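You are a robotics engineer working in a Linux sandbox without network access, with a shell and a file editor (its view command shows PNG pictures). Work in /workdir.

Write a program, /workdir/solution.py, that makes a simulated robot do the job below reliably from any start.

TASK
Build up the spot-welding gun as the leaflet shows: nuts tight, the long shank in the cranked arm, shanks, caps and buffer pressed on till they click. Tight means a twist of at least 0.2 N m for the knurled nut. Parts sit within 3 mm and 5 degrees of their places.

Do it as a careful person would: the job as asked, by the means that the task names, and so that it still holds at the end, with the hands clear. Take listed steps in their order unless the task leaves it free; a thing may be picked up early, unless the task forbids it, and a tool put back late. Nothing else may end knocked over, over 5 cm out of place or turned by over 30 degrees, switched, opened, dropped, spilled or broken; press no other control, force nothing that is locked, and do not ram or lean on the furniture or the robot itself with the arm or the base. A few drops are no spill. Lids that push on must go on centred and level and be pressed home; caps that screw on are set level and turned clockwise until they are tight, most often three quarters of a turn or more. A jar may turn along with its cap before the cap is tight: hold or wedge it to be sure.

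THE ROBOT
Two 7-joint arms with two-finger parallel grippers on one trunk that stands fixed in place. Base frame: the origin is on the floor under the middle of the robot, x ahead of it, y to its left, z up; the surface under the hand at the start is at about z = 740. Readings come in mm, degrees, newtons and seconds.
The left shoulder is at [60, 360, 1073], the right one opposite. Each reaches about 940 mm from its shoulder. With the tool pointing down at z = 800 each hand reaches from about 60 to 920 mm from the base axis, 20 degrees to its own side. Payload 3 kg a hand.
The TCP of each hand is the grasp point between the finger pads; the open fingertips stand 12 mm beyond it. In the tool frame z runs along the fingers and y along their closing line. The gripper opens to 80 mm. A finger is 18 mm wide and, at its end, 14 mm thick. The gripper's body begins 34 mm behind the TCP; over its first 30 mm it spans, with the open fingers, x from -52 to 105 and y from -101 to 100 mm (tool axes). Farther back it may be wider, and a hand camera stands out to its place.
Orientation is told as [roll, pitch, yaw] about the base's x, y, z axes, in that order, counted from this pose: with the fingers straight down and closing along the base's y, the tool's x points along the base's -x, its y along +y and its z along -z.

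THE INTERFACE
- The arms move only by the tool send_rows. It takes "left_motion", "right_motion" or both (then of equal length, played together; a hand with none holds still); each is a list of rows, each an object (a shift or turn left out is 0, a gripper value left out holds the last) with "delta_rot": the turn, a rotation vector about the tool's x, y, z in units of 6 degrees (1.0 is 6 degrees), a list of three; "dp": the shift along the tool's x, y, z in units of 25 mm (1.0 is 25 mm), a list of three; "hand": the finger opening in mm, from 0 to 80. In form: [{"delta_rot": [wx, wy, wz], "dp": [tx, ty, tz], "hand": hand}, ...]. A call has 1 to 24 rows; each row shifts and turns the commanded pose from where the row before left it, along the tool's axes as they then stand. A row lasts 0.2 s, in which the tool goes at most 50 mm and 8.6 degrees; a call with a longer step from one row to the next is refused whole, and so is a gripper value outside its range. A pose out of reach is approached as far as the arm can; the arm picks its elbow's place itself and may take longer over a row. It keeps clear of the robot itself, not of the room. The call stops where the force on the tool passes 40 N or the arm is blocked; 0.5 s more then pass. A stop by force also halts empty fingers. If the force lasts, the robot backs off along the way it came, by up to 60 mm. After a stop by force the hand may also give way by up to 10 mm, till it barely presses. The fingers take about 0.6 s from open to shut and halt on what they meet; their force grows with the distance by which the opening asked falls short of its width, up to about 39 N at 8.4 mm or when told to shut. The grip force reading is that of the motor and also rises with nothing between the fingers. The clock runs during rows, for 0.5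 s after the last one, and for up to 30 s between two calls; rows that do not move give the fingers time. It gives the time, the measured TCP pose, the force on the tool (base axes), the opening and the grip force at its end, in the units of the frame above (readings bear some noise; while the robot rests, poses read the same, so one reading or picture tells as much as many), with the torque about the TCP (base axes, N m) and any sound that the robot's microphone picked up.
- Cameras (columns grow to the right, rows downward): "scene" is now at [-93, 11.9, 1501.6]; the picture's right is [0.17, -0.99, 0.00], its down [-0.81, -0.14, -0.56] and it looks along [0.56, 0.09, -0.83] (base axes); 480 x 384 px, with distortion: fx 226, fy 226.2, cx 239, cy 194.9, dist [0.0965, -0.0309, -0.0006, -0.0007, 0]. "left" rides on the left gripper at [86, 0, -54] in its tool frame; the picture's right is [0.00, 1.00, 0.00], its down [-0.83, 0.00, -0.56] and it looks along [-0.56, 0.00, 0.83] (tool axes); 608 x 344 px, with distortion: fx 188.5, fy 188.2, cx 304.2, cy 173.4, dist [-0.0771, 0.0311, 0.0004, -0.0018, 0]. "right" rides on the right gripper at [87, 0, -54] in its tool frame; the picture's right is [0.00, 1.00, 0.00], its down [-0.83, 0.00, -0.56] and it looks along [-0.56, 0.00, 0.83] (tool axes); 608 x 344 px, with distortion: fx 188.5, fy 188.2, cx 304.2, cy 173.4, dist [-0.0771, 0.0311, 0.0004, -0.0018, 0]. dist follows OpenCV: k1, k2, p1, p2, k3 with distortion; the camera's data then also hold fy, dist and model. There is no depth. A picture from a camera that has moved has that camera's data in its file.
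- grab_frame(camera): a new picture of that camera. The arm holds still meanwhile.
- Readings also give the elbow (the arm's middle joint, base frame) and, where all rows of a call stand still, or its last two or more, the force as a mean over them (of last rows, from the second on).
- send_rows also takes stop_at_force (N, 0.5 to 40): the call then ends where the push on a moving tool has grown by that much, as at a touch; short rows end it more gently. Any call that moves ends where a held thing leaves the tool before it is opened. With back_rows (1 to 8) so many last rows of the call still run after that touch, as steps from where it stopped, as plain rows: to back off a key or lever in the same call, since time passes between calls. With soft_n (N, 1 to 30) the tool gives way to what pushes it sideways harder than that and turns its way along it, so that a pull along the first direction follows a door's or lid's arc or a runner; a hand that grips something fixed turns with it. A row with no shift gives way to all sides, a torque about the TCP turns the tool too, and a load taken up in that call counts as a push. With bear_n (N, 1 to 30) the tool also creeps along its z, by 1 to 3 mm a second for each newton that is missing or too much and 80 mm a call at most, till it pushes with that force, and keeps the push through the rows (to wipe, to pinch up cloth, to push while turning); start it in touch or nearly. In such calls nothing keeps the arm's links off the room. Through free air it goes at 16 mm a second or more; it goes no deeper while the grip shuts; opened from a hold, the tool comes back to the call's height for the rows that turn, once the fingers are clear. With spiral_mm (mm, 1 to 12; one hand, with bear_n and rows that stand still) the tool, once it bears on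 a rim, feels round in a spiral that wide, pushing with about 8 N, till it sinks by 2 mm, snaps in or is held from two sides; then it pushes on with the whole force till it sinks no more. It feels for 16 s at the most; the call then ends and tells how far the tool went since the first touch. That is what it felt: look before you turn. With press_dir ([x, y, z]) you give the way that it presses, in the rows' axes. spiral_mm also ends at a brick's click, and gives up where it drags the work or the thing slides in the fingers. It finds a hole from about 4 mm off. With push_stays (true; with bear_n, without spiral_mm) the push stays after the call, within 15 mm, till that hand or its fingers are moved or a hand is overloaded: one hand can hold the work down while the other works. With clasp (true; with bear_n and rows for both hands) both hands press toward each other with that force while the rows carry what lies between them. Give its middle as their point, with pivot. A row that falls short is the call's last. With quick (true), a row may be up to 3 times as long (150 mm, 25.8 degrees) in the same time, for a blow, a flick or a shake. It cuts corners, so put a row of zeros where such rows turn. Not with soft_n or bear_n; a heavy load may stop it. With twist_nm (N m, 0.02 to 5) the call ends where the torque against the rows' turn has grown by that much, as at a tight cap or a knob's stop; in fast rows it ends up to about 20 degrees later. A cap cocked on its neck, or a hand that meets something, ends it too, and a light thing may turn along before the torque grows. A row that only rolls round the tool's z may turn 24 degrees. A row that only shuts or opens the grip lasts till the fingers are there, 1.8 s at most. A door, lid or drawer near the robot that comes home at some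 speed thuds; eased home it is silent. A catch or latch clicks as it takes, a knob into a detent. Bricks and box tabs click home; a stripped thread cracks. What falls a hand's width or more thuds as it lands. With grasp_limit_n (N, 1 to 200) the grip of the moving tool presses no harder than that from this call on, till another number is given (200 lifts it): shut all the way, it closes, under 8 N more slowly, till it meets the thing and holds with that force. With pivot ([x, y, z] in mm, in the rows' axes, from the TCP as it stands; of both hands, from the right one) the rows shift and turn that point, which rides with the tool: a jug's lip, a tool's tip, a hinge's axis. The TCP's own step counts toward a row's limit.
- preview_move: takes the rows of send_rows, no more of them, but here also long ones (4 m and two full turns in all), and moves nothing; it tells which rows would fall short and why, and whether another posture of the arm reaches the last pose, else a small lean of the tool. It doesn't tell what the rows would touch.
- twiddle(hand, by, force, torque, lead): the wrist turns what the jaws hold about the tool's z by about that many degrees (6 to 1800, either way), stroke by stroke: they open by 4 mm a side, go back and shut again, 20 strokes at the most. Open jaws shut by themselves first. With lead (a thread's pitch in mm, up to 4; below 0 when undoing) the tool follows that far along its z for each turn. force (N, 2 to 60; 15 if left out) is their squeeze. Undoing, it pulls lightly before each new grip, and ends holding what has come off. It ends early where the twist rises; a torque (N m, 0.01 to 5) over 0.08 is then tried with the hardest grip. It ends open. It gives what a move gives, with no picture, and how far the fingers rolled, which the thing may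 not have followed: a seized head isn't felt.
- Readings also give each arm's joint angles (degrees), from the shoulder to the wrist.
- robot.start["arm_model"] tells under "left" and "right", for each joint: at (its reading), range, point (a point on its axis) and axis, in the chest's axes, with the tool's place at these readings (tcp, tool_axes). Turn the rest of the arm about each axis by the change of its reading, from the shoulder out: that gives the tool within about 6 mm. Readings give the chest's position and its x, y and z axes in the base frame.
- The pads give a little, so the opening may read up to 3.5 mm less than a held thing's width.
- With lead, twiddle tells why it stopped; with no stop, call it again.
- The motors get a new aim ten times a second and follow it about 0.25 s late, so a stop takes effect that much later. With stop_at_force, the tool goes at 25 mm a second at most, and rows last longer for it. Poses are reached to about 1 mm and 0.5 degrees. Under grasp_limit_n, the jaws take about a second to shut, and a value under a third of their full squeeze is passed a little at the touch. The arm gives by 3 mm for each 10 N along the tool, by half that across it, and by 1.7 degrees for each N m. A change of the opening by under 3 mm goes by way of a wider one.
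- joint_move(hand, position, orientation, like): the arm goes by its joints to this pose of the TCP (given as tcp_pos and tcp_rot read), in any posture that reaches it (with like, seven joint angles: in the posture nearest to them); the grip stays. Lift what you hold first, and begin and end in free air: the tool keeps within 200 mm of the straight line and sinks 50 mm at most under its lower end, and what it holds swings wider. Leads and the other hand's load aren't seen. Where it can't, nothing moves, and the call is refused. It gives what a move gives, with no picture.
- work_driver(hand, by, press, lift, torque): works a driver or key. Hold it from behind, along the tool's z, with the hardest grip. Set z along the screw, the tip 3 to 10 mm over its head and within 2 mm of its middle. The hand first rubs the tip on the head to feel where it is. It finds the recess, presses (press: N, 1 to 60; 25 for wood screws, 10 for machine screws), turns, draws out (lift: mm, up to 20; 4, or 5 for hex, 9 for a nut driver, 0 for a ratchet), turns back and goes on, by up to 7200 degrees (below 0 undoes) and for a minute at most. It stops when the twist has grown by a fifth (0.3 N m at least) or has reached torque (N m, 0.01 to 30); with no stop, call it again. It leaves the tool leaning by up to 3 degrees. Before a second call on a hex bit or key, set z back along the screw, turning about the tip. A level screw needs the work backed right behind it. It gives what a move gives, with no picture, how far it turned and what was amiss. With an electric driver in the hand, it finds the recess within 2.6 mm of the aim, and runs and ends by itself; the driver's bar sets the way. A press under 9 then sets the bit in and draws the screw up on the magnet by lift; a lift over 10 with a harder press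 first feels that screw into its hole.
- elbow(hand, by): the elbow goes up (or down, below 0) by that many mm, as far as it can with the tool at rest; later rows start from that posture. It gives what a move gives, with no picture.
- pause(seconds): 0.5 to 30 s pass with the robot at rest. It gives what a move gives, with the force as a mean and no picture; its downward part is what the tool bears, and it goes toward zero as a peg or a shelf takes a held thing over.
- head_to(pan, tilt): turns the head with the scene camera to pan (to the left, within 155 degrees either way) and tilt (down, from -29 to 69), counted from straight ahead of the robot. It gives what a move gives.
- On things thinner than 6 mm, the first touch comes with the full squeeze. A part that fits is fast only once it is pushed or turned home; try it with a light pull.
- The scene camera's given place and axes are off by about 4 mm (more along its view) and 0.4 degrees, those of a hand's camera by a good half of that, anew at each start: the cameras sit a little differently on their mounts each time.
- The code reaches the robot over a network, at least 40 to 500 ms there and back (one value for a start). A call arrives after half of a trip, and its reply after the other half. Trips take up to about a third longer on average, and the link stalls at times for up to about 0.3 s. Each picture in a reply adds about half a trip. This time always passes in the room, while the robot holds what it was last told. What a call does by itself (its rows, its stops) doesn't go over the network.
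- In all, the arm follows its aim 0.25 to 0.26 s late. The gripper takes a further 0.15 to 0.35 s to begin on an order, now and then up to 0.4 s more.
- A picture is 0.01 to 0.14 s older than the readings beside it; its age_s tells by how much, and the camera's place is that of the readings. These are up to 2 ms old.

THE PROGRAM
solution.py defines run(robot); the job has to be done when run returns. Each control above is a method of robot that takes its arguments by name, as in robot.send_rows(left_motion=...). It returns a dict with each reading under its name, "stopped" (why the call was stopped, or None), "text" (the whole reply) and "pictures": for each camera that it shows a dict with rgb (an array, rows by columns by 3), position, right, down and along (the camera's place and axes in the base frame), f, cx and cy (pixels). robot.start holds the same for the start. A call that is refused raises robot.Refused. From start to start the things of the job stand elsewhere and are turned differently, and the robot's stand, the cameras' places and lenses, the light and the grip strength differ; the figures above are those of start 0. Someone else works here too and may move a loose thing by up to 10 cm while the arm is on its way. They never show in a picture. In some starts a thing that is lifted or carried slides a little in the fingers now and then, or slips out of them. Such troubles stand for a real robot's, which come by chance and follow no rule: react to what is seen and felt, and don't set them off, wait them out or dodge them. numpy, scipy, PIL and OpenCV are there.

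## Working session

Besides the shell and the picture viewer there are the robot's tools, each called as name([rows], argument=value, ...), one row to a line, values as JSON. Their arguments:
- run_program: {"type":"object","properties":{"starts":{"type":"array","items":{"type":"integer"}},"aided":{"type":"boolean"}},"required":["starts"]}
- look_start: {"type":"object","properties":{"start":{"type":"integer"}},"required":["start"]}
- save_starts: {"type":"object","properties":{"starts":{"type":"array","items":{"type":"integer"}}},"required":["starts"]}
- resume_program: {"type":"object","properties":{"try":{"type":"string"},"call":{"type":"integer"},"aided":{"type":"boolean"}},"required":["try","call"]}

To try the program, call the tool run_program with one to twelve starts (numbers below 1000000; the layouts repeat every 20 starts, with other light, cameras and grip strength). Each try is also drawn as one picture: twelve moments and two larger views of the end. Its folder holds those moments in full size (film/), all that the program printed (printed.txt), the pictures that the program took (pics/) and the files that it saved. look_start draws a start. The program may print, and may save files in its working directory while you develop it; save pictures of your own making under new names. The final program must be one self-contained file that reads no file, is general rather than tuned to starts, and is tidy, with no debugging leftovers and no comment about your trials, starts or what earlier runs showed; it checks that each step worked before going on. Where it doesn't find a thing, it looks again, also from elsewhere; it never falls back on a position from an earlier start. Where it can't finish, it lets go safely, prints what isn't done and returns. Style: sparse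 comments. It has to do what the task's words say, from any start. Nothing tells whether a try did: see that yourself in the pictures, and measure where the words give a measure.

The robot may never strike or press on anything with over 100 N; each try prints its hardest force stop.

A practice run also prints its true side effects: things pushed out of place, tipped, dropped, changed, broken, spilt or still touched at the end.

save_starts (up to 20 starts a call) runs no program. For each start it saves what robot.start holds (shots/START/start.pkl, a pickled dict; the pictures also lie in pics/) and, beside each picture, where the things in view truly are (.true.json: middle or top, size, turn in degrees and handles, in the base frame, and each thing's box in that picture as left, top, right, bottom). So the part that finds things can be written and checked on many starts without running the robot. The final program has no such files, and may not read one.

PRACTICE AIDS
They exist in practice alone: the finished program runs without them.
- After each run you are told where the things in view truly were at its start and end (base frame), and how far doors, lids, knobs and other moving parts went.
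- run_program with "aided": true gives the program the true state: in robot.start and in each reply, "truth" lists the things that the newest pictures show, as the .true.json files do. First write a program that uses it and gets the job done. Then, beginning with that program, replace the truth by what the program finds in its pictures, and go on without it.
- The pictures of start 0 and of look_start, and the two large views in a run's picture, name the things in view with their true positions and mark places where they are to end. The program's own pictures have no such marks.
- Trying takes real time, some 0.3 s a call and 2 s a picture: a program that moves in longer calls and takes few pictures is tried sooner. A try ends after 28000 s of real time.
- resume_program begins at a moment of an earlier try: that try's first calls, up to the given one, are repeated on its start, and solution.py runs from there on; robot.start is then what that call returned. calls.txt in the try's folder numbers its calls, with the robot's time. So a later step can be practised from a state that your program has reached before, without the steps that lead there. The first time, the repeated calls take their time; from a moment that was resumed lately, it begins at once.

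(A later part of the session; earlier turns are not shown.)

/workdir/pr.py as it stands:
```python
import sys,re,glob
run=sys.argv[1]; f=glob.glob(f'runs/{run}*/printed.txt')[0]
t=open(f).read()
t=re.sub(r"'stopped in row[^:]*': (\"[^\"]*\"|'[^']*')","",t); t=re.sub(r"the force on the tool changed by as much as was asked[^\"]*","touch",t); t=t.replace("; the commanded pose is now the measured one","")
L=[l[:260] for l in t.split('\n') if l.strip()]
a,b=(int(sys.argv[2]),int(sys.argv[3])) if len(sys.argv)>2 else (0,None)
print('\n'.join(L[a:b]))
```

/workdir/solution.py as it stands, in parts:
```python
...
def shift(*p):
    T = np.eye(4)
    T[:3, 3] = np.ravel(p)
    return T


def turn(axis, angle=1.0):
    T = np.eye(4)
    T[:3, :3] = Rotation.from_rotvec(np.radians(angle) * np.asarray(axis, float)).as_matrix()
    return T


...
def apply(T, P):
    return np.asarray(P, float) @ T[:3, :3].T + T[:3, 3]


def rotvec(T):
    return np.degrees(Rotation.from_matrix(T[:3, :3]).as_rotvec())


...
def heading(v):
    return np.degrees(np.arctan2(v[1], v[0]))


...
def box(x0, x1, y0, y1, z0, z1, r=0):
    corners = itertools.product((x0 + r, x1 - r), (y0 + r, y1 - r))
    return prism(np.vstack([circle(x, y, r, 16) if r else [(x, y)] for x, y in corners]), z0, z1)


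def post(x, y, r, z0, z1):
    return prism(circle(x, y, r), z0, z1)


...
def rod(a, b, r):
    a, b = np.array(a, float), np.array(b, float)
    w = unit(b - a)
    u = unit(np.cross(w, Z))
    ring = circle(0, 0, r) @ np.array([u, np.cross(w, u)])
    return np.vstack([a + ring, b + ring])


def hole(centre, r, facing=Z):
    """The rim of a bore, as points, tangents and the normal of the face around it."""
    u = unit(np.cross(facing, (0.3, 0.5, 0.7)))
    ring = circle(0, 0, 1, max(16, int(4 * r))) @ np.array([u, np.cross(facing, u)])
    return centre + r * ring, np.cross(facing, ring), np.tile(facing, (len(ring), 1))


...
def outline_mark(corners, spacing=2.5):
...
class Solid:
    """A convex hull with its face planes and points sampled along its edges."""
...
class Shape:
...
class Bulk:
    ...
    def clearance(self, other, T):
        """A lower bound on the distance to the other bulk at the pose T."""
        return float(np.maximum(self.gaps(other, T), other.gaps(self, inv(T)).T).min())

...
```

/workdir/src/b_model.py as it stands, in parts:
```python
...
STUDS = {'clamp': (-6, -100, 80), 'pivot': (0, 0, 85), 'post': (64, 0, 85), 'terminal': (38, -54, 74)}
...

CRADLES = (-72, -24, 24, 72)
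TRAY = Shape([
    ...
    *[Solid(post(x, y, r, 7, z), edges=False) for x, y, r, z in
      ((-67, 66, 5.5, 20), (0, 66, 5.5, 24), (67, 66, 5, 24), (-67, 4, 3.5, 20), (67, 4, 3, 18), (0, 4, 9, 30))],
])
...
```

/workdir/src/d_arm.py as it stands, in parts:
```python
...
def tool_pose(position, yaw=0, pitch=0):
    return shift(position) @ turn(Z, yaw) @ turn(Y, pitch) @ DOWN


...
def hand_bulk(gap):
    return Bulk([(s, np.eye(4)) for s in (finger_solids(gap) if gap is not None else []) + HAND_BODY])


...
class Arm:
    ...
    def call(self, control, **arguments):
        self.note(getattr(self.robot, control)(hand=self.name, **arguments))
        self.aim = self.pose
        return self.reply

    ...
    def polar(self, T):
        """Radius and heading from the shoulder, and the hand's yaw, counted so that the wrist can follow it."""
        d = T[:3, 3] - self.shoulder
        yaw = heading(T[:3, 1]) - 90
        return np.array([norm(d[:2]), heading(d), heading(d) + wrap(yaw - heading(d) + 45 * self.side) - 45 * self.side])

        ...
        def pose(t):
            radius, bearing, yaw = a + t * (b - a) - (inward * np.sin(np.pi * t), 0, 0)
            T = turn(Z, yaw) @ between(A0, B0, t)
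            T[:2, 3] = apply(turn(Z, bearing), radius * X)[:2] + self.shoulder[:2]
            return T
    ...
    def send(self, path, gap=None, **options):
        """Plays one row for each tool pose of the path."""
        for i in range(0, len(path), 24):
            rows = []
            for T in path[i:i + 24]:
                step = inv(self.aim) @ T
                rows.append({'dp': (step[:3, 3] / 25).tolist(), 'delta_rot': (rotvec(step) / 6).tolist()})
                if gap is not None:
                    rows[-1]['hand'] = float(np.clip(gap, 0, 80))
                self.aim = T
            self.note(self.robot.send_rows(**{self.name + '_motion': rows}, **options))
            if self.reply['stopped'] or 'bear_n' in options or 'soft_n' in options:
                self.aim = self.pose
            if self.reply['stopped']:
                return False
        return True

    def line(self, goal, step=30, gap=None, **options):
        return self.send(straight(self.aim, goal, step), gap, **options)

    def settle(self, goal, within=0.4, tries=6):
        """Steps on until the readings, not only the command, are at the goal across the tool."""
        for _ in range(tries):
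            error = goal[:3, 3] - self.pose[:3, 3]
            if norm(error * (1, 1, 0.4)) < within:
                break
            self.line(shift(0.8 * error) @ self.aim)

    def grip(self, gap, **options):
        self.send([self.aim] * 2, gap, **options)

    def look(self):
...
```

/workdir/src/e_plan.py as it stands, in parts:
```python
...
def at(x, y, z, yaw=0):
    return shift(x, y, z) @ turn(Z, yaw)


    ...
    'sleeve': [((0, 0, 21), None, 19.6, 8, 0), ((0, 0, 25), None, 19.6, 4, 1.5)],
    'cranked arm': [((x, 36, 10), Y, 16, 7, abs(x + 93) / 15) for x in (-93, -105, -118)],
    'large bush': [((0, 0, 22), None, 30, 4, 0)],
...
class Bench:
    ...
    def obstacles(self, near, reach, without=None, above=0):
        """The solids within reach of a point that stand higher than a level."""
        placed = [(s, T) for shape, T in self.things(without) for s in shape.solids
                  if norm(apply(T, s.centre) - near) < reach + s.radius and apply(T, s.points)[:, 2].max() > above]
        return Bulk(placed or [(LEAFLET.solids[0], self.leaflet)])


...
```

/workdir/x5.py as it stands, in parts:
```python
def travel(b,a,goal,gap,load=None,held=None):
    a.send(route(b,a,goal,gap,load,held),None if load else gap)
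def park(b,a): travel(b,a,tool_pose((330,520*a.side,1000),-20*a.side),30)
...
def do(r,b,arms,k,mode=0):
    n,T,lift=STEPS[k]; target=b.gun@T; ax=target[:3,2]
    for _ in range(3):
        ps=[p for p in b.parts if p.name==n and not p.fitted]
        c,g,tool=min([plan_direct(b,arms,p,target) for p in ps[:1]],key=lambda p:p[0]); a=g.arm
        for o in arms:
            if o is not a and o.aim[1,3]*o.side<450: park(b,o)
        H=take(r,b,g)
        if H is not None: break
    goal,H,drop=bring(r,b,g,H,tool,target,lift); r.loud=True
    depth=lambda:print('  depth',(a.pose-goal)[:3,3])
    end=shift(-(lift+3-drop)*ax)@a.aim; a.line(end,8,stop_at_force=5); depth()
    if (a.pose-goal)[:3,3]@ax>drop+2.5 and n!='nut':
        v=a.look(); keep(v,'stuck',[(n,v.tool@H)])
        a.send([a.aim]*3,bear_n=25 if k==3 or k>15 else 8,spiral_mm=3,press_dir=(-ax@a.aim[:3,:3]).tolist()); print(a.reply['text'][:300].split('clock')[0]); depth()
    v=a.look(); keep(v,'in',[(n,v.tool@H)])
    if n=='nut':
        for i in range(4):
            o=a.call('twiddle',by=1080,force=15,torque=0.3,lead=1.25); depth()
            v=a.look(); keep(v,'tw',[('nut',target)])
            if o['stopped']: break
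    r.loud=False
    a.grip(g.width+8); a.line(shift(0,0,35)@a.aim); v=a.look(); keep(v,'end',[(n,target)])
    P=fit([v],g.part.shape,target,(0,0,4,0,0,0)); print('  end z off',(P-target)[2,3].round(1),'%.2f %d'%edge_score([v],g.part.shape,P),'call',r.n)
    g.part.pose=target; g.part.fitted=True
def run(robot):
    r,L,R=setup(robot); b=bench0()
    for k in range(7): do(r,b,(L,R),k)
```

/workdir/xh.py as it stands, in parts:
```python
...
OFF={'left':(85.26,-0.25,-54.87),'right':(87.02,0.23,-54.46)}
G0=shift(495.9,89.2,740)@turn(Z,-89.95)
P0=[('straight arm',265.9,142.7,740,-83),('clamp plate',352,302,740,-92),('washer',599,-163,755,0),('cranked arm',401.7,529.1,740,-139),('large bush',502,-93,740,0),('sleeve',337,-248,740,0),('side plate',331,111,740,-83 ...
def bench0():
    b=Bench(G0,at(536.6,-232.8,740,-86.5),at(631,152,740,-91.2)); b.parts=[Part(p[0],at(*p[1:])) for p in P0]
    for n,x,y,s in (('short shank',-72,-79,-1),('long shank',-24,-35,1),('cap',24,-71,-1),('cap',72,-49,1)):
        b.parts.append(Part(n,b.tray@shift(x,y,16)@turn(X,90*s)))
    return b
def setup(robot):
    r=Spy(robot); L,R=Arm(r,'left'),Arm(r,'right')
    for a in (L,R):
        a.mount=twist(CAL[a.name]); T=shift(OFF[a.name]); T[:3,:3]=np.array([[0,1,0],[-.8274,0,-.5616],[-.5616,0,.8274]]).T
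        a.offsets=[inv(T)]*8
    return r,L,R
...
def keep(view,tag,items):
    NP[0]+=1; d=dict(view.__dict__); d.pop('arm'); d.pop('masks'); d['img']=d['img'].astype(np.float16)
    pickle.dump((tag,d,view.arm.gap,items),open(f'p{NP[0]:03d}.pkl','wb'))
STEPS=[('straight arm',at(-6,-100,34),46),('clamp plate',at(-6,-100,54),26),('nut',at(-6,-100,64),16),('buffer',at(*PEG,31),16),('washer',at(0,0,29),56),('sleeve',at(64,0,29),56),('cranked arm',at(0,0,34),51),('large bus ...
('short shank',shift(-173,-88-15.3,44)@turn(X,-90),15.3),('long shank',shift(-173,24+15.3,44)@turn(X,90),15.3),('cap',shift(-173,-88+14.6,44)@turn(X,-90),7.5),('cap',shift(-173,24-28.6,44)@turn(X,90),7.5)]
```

View /workdir/v/a.png

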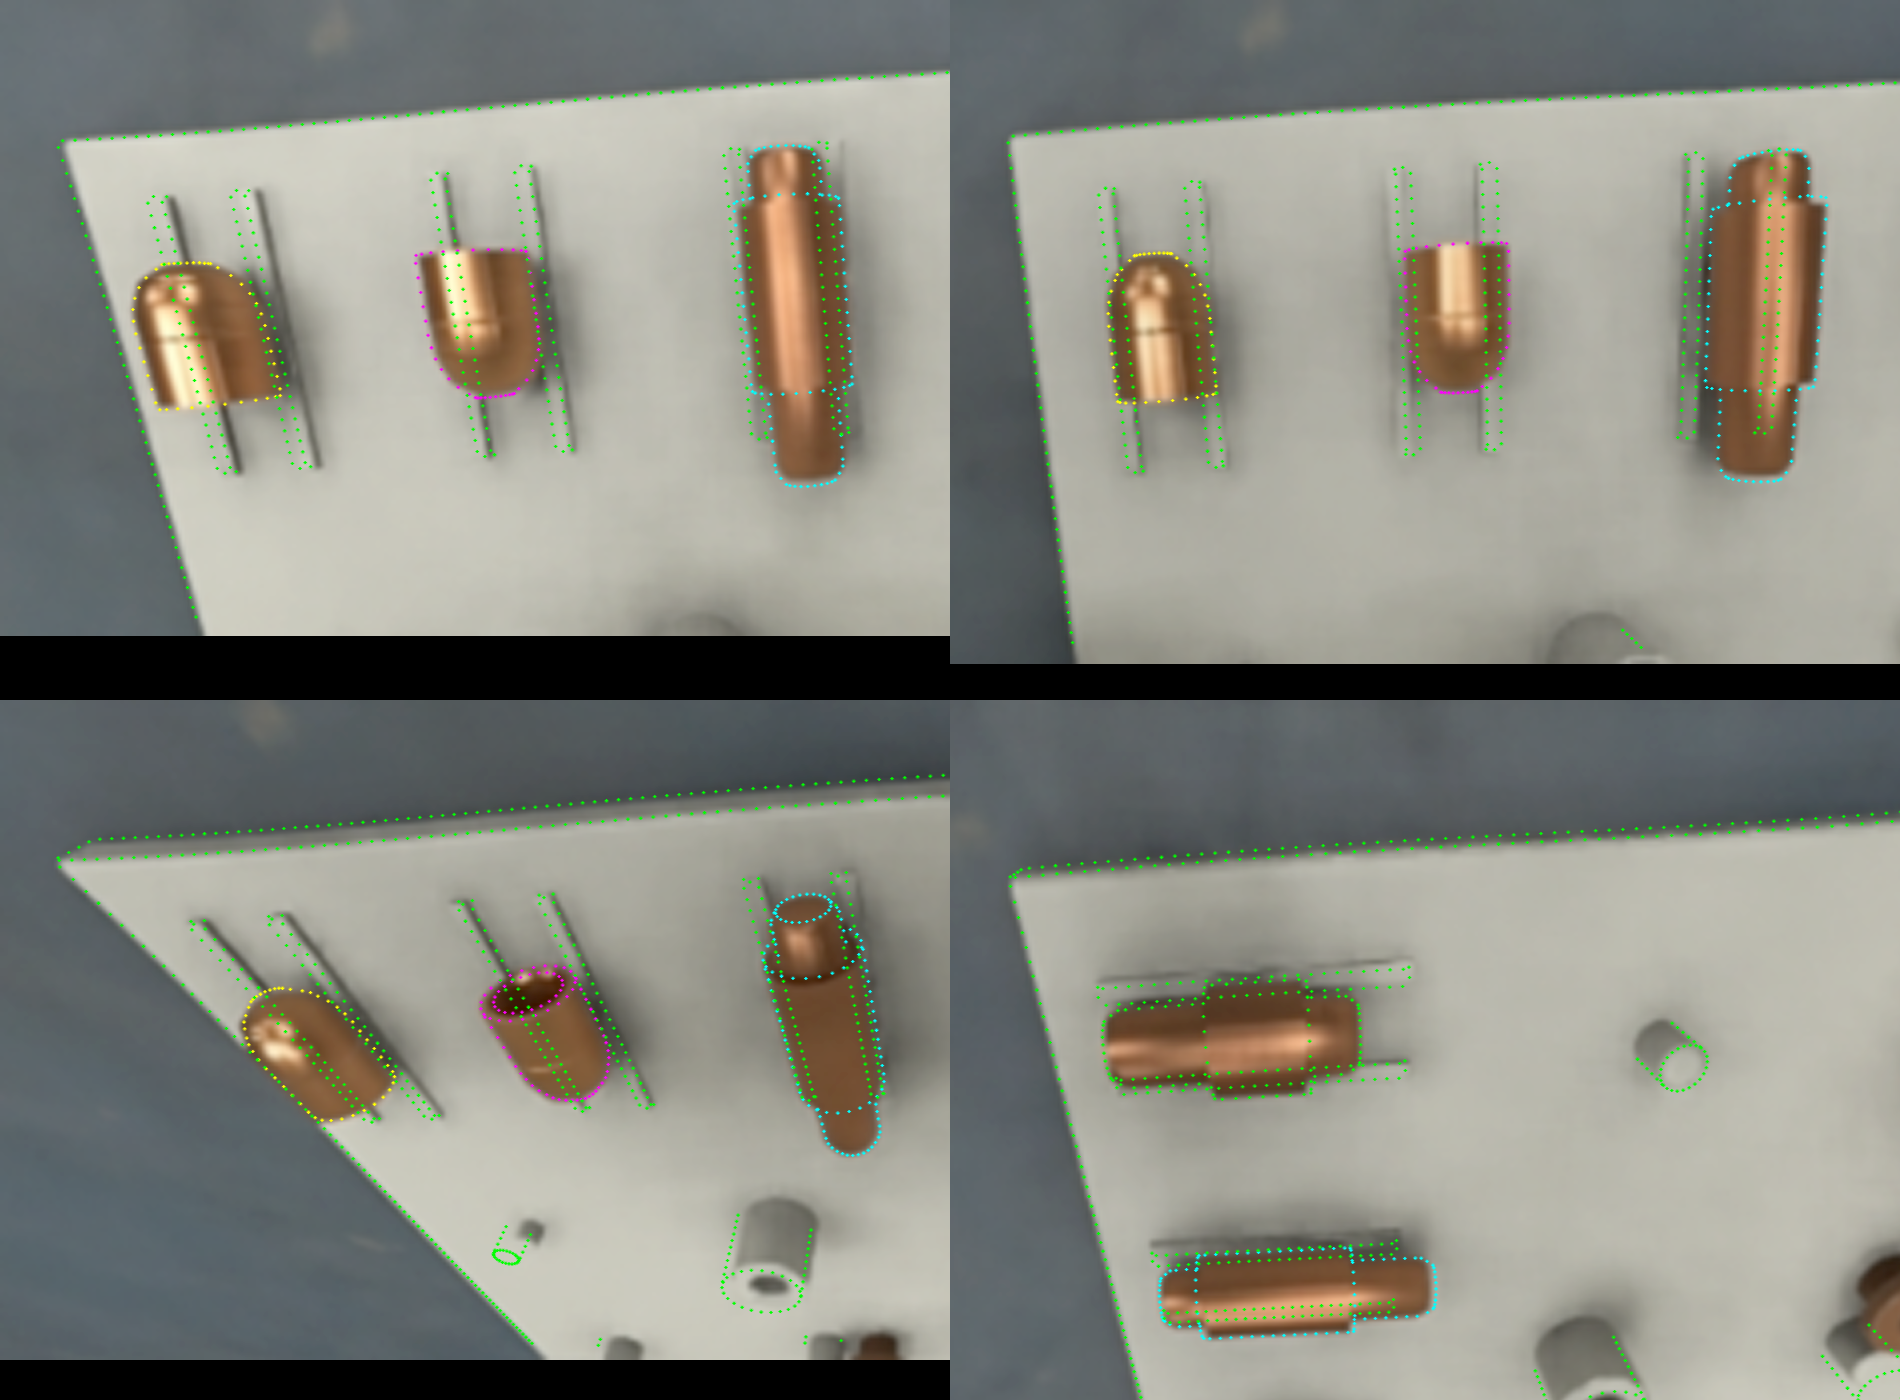

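```bash
cd /workdir; python3 - <<'E'
s=open('src/b_model.py').read()
a=s.index("STUDS ="); b=s.index("CRADLES =")
s=s[:a]+'''STUDS = {'clamp': (-6, -100, 81), 'pivot': (0, 0, 86), 'post': (64, 0, 86), 'terminal': (38, -54, 75)}
CRANK_STUD = (-59.5, 32)
LINK = (8, 62)
PEG = (-44, 66.5)

GUN = Shape([
    Solid(box(-145.5, 169.5, -122, 87, 0, 9), 'steel'),
    Solid(box(-62, 165.5, -117, 83.2, 8, 20.5, 10), 'steel'),
    Solid(box(84, 161, -114, -36, 19, 72, 4), 'steel', edges=False),
    Solid(box(-40, 84.5, -113, -87.3, 19, 35), 'copper'),
    Solid(box(25, 84.5, -66.8, -41.3, 19, 55), 'copper'),
    Solid(box(-50, -34.2, -57.8, -40.2, 19, 55.3), 'white'),
    Solid(box(-135.9, -120.1, -109, -91.2, 8, 37.3), 'white'),
    Solid(box(-135.9, -120.1, 27, 44.8, 8, 37.3), 'white'),
    Solid(post(*LINK, 10.7, 35, 44.3), 'steel'),
    Solid(rod((17, 62, 39), (60, 62, 39), 4), edges=False),
    Solid(box(59, 161, 44, 80, 19, 61), edges=False),
    *[Solid(post(x, 0, 14.7, 19, 29.8), 'steel') for x in (0, 64)],
    *[Solid(post(x, 0, 6, 29, 71)) for x in (0, 64)],
    *[Solid(post(x, y, 3.8, 31, z), edges=False) for x, y, z in STUDS.values()],
    *[Solid(post(x, -100, 3, 31, 66), edges=False) for x in (-28, 16)],
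    Solid(post(*PEG, 3, 19, 47.5), edges=False),
    *[Solid(post(-133.5, y, 7, 8, 14), edges=False) for y in (-61, -1)],
], [outline_mark([(100.8, -93.9, 72.8), (147, -93.9, 72.8), (147, -53.8, 72.8), (100.8, -53.8, 72.8)]),
    hole((*LINK, 44.3), 4.7)])

'''+s[b:]
s=s.replace("(67, 4, 3, 18)","(67, 4, 3, 14)").replace("(0, 4, 9, 30)","(0, 4, 7, 28)")
open('src/b_model.py','w').write(s)
s=open('src/e_plan.py').read()
s=s.replace("[((x, 36, 10), Y, 16, 7, abs(x + 93) / 15) for x in (-93, -105, -118)]","[((-0.874 * s, 0.486 * s, 10), np.array([0.486, 0.874, 0]), 37.4 - s / 8, 7, abs(s - 48) / 10) for s in (48, 41, 56)]")
open('src/e_plan.py','w').write(s)
s=open('src/d_arm.py').read()
s=s.replace("(step[:3, 3] / 25).tolist()","(step[:3, 3] / 25).round(5).tolist()").replace("(rotvec(step) / 6).tolist()","(rotvec(step) / 6).round(5).tolist()")
open('src/d_arm.py','w').write(s)
s=open('xh.py').read()
a=s.index("STEPS=")
s=s[:a]+'''STEPS=[('straight arm',at(-6,-100,35),46),('clamp plate',at(-6,-100,55),26),('nut',at(-6,-100,65),16),('buffer',at(*PEG,34.5),13),('washer',at(0,0,30),56),('sleeve',at(64,0,30),56),('cranked arm',at(0,0,35),51),('large bush',at(0,0,35),51),('small bush',at(*LINK,45),10),('pin',at(*LINK,31),28),('side plate',at(32,0,60),26),('nut',at(0,0,70),16),('nut',at(64,0,70),16),('shunt',at(38,-54,55),20),('nut',at(38,-54,59),16),('nut',at(*CRANK_STUD,59),16),
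('short shank',shift(-173,-88-15.3,45)@turn(X,-90),15.3),('long shank',shift(-173,24+15.3,45)@turn(X,90),15.3),('cap',shift(-173,-88+14.6,45)@turn(X,-90),7.5),('cap',shift(-173,24-28.6,45)@turn(X,90),7.5)]
'''
s=s.replace("G0=shift(495.9,89.2,740)","G0=shift(495.7,89.7,739.6)").replace("(('short shank',-72,-79,-1),('long shank',-24,-35,1),('cap',24,-71,-1),('cap',72,-49,1))","(('short shank',-72.5,-82.4,-1),('long shank',-25,-31,1),('cap',24,-70.3,-1),('cap',71.5,-50,1))").replace("shift(x,y,16)","shift(x,y,16.3)")
open('xh.py','w').write(s)
s=open('x5.py').read()
s=s.replace('''    if n=='nut':
        for i in range(4):
            o=a.call('twiddle',by=1080,force=15,torque=0.3,lead=1.25); depth()
            v=a.look(); keep(v,'tw',[('nut',target)])
            if o['stopped']: break
''','''    if n=='nut': screw(r,b,a,g.part,target)
''').replace("if (a.pose-goal)[:3,3]@ax>drop+2.5 and n!='nut':","if (a.pose-goal)[:3,3]@ax>(11 if n=='nut' else drop+2.5):")
s=s[:s.index("def run(")]+'''
def screw(r,b,a,part,target):
    around=b.obstacles(target[:3,3],300,part); rise=8.7; turned=0; r.loud=False
    a.grip(34)
    az=a.polar(target)[1]-45*a.side; yaws=az+np.arange(-140,141,5)
    for k in range(25):
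        best=None
        for bite in (9,6.5,4.5):
            z=max(rise-1,0)+14.6-bite+12
            ok=[around.clearance(hand_bulk(34),tool_pose(target[:3,3]+(0,0,z),y))>1.5 for y in yaws]
            runs=[list(g) for o,g in itertools.groupby(range(len(ok)),ok.__getitem__) if o]
            if runs:
                run=max(runs,key=len)
                if best is None or len(run)>1.5*len(best[0]): best=run,z,bite
        run,z,bite=best; hi,lo=yaws[run[-1]],yaws[run[0]]; p=target[:3,3]+(0,0,z+1)
        def roll(y0,y1,**o):
            n=int(abs(y1-y0)/23)+1; base=a.aim; return a.send([base@turn(Z,-(y1-y0)*(i+1)/n) for i in range(n)],**o)
        now=a.polar(a.aim)[2]
        if k==0 or not lo-3<now<hi+3:
            a.line(tool_pose(p+(0,0,14),now)); roll(now,hi); a.line(tool_pose(p,hi)); a.settle(tool_pose(p,hi),0.6)
        else: roll(now,hi); a.line(tool_pose(p,hi))
        a.send([a.aim,shift(0,0,-1)@a.aim],21)
        free=roll(hi,lo,twist_nm=0.15); d=hi-a.polar(a.pose)[2]; turned+=d; rise=8.7-turned/360*1.25
        print('  stroke',k,bite,'%.0f of %.0f sum %.0f'%(d,hi-lo,turned),'t',a.reply['clock'],'F',a.force,'M',a.reply[a.name+'_moment'],'gap',a.gap,a.reply[a.name+'_gripper_force'],(a.pose[:3,3]-p))
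        if not free:
            r.loud=True
            if a.polar(a.pose)[2]-lo<30: a.grip(34); roll(a.polar(a.aim)[2],hi)
            a.grip(0); base=a.aim; a.send([base@turn(Z,2.0*(i+1)) for i in range(15)],twist_nm=0.35); r.loud=False
            return
        a.send([a.aim],34)
def drag(r,b,a,p,d):
    tool=tool_pose(apply(p.pose,(0,0,9.8+13.5)),heading(p.pose[:3,0])+90,-12)
    print('drag room',b.obstacles(p.centre,300,p).clearance(hand_bulk(10),tool))
    travel(b,a,shift(0,0,10)@tool,10); r.loud=True
    a.line(shift(0,0,-14)@a.aim,8,stop_at_force=4)
    a.line(shift(d)@a.aim,8,bear_n=6); a.line(shift(0,0,40)@a.aim); p.pose=shift(d)@p.pose
def run(robot):
    r,L,R=setup(robot); b=bench0()
    for n,T,_ in STEPS[:7]:
        p=[p for p in b.parts if p.name==n and not p.fitted][0]; p.pose=b.gun@T; p.fitted=True
    for k in range(7,20):
        if k==10: park(b,L); drag(r,b,R,b.parts[6],(-65,0,0))
        do(r,b,(L,R),k)
'''
open('x6.py','w').write(s)
E
cat src/[a-f]_*.py xh.py x6.py > solution.py; sed -n '137,141p' runs/007_start0/calls.txt
```

```text
137 356.4 s grab_frame
138 357.9 s send_rows
139 359.1 s send_rows
140 359.2 s grab_frame
```

resume_program(try="007_start0", call=139)

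```text
start 0: the program ran to its end; ended at 1074 s after 552 calls; force stops 0; side effects: none; picture: runs/008_start0/film.png
truly, at the start (base frame, mm): straight copper arm middle [257.0, 215.0, 750.0], turned -83.0 degrees; black clamp plate middle [352.0, 302.0, 745.0], turned -92.0 degrees; thrust washer middle [599.0, -163.0, 757.0], turned -87.0 degrees; cranked moving arm middle [482.0, 562.0, 760.0], turned -139.0 degrees; large pivot bush middle [502.0, -93.0, 752.0], turned -97.0 degrees; spacer sleeve middle [337.0, -248.0, 755.0], turned -38.0 degrees; green side plate middle [331.0, 111.0, 745.0], turned -83.0 degrees; small link bush middle [601.0, -211.0, 755.0], turned 175.0 degrees; link pin middle [274.0, -68.0, 759.0], turned 153.0 degrees; braided copper shunt middle [485.0, 353.0, 747.0], turned 166.0 degrees; knurled nut middle [248.0, 62.0, 747.0], turned 168.0 degrees; knurled nut middle [275.0, -273.0, 747.0], turned 76.0 degrees; knurled nut middle [268.0, -182.0, 747.0], turned 166.0 degrees; knurled nut middle [373.0, -184.0, 747.0], turned 78.0 degrees; knurled nut middle [331.0, 12.0, 747.0], turned 138.0 degrees; rubber buffer middle [395.0, -393.0, 749.0], turned 71.0 degrees
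truly, at the end (base frame, mm): straight copper arm middle [395.0, 170.0, 785.0], turned -89.0 degrees; black clamp plate middle [352.0, 302.0, 745.0], turned -92.0 degrees; cranked moving arm middle [482.0, 562.0, 760.0], turned -139.0 degrees; large pivot bush middle [502.0, -93.0, 752.0], turned -97.0 degrees; spacer sleeve middle [337.0, -248.0, 755.0], turned -38.0 degrees; green side plate middle [496.0, 58.0, 775.0], turned -89.0 degrees; small link bush middle [558.0, 82.0, 791.0], turned 155.0 degrees; link pin middle [558.0, 82.0, 791.0], turned -156.0 degrees; braided copper shunt middle [478.0, 130.0, 782.0], turned -90.0 degrees; knurled nut middle [248.0, 62.0, 747.0], turned 167.0 degrees; knurled nut middle [496.0, 90.0, 818.0], turned 119.0 degrees; knurled nut middle [496.0, 26.0, 818.0], turned -163.0 degrees; knurled nut middle [442.0, 52.0, 807.0], turned 68.0 degrees; knurled nut middle [528.0, 150.0, 780.0], turned -58.0 degrees; rubber buffer middle [395.0, -393.0, 749.0], turned 71.0 degrees; short electrode shank middle [410.0, 265.0, 785.0], turned 91.0 degrees
d F [0.7 0.3 0.1] M [0.05, 0.04, -0.04] q [-13.  18.  21. 148. -25.  16.  31.]
 carried: gun off [0.1  0.36] 0.55 261 moved [0.22 0.03] 6dof [-0.18  0.01 -0.44] [-0.02  1.07 -0.  ] 0.60 100
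 settled [-16.99   0.63  -0.78] drop 0.0
  [508] send_rows {'stop_at_force': 5} t1016.5 [503.4 264.2 790.7] r[0.1 -0.1 0.1] F[-0.3 0.3 -0.8] M[-0.02 -0.03 -0.05] gap 14.6 gf 39.1 
  depth [ 2.01  0.53 -1.28]
  end z off -2.0 0.11 115 call 512
cap ('right', 0, 0) seen off [ 0.68 -1.96  0.  ] 0.70 82 q [ -1.  13.  13. 151. -11.  17.  18.]
 grasped 0.73 71 gap 14.9 off [-1.31  0.38 -0.1 ] [0.   0.06 0.29] F [-0.6 -0.3  0.1]
  load F [ 0.3  0.4 -0.4] M [0.0, -0.02, -0.01] q [ 45.  55.  18.  80. -20.  49.  69.]
 carried: gun off [-0.55  0.93] 0.55 475 moved [-0.   -0.31] 6dof [-0.15 -0.35 -0.1 ] [-0.02 -1.3  -0.  ] 0.37 78
 settled [ 9.4  -0.19  0.11] drop 0.0
  [527] send_rows {'stop_at_force': 5} t1041.9 [434.4 264.2 792.8] r[0.1 -0.2 0.2] F[0.8 1.9 0.1] M[0.04 0.04 -0.02] gap 15.0 gf 38.9 {'stopped': "stopped in row 3 (right hand): the force on the tool changed by as much as was asked; the commanded pose now lies on the row's line as far along as t" 'stopped in row 3 (right hand)': "the force on the tool changed by as much as was asked; the commanded pose now lies on the row's line as far along as the tool got"}
  depth [6.1  0.71 0.31]
  [529] send_rows {'bear_n': 25 'spiral_mm': 3} t1044.8 [429.0 265.2 793.2] r[0.6 -1.3 -0.3] F[3.6 1.1 -0.4] M[0.03 0.0 0.08] gap 14.9 gf 38.9 {'stopped': 'stopped in row 3 (right hand): it sank and bears again or is held from two sides; the commanded pose is now the measured one' 'the right tool went since the first touch': '[-5.1 1.2 0.2]' 'stopped in row 3 (right hand)': 'it sank and bears again or is held from two sides; the commanded pose is now the measured one'}

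  depth [0.7  1.71 0.71]
  end z off 0.5 0.19 78 call 533
cap ('right', 0, -10) seen off [-0.24 -1.86  0.  ] 0.90 48 q [  1.  13.   2. 156. -20.   1.  19.]
 grasped 0.86 37 gap 15.0 off [-0.97  0.28  0.53] [ 0.05 -0.02  0.3 ] F [-0.1  0.5 -0.1]
  load F [-0.7  0.  -0.5] M [0.04, 0.02, 0.03] q [ 45.  55.  17.  79. -31.  46.  76.]
 carried: gun off [-0.24  0.97] 0.69 315 moved [-0.32  0.06] 6dof [-0.26  0.09  0.17] [-0.02 -0.82 -0.  ] 0.69 36
 settled [-9.49  0.01 -0.04] drop 0.0
  [548] send_rows {'stop_at_force': 5} t1071.1 [480.6 263.0 792.9] r[-0.1 -10.0 0.5] F[-0.5 -0.2 0.6] M[0.0 0.0 -0.02] gap 15.0 gf 38.9 
  depth [ 0.01 -0.29  0.06]
  end z off -1.9 0.11 48 call 552
```

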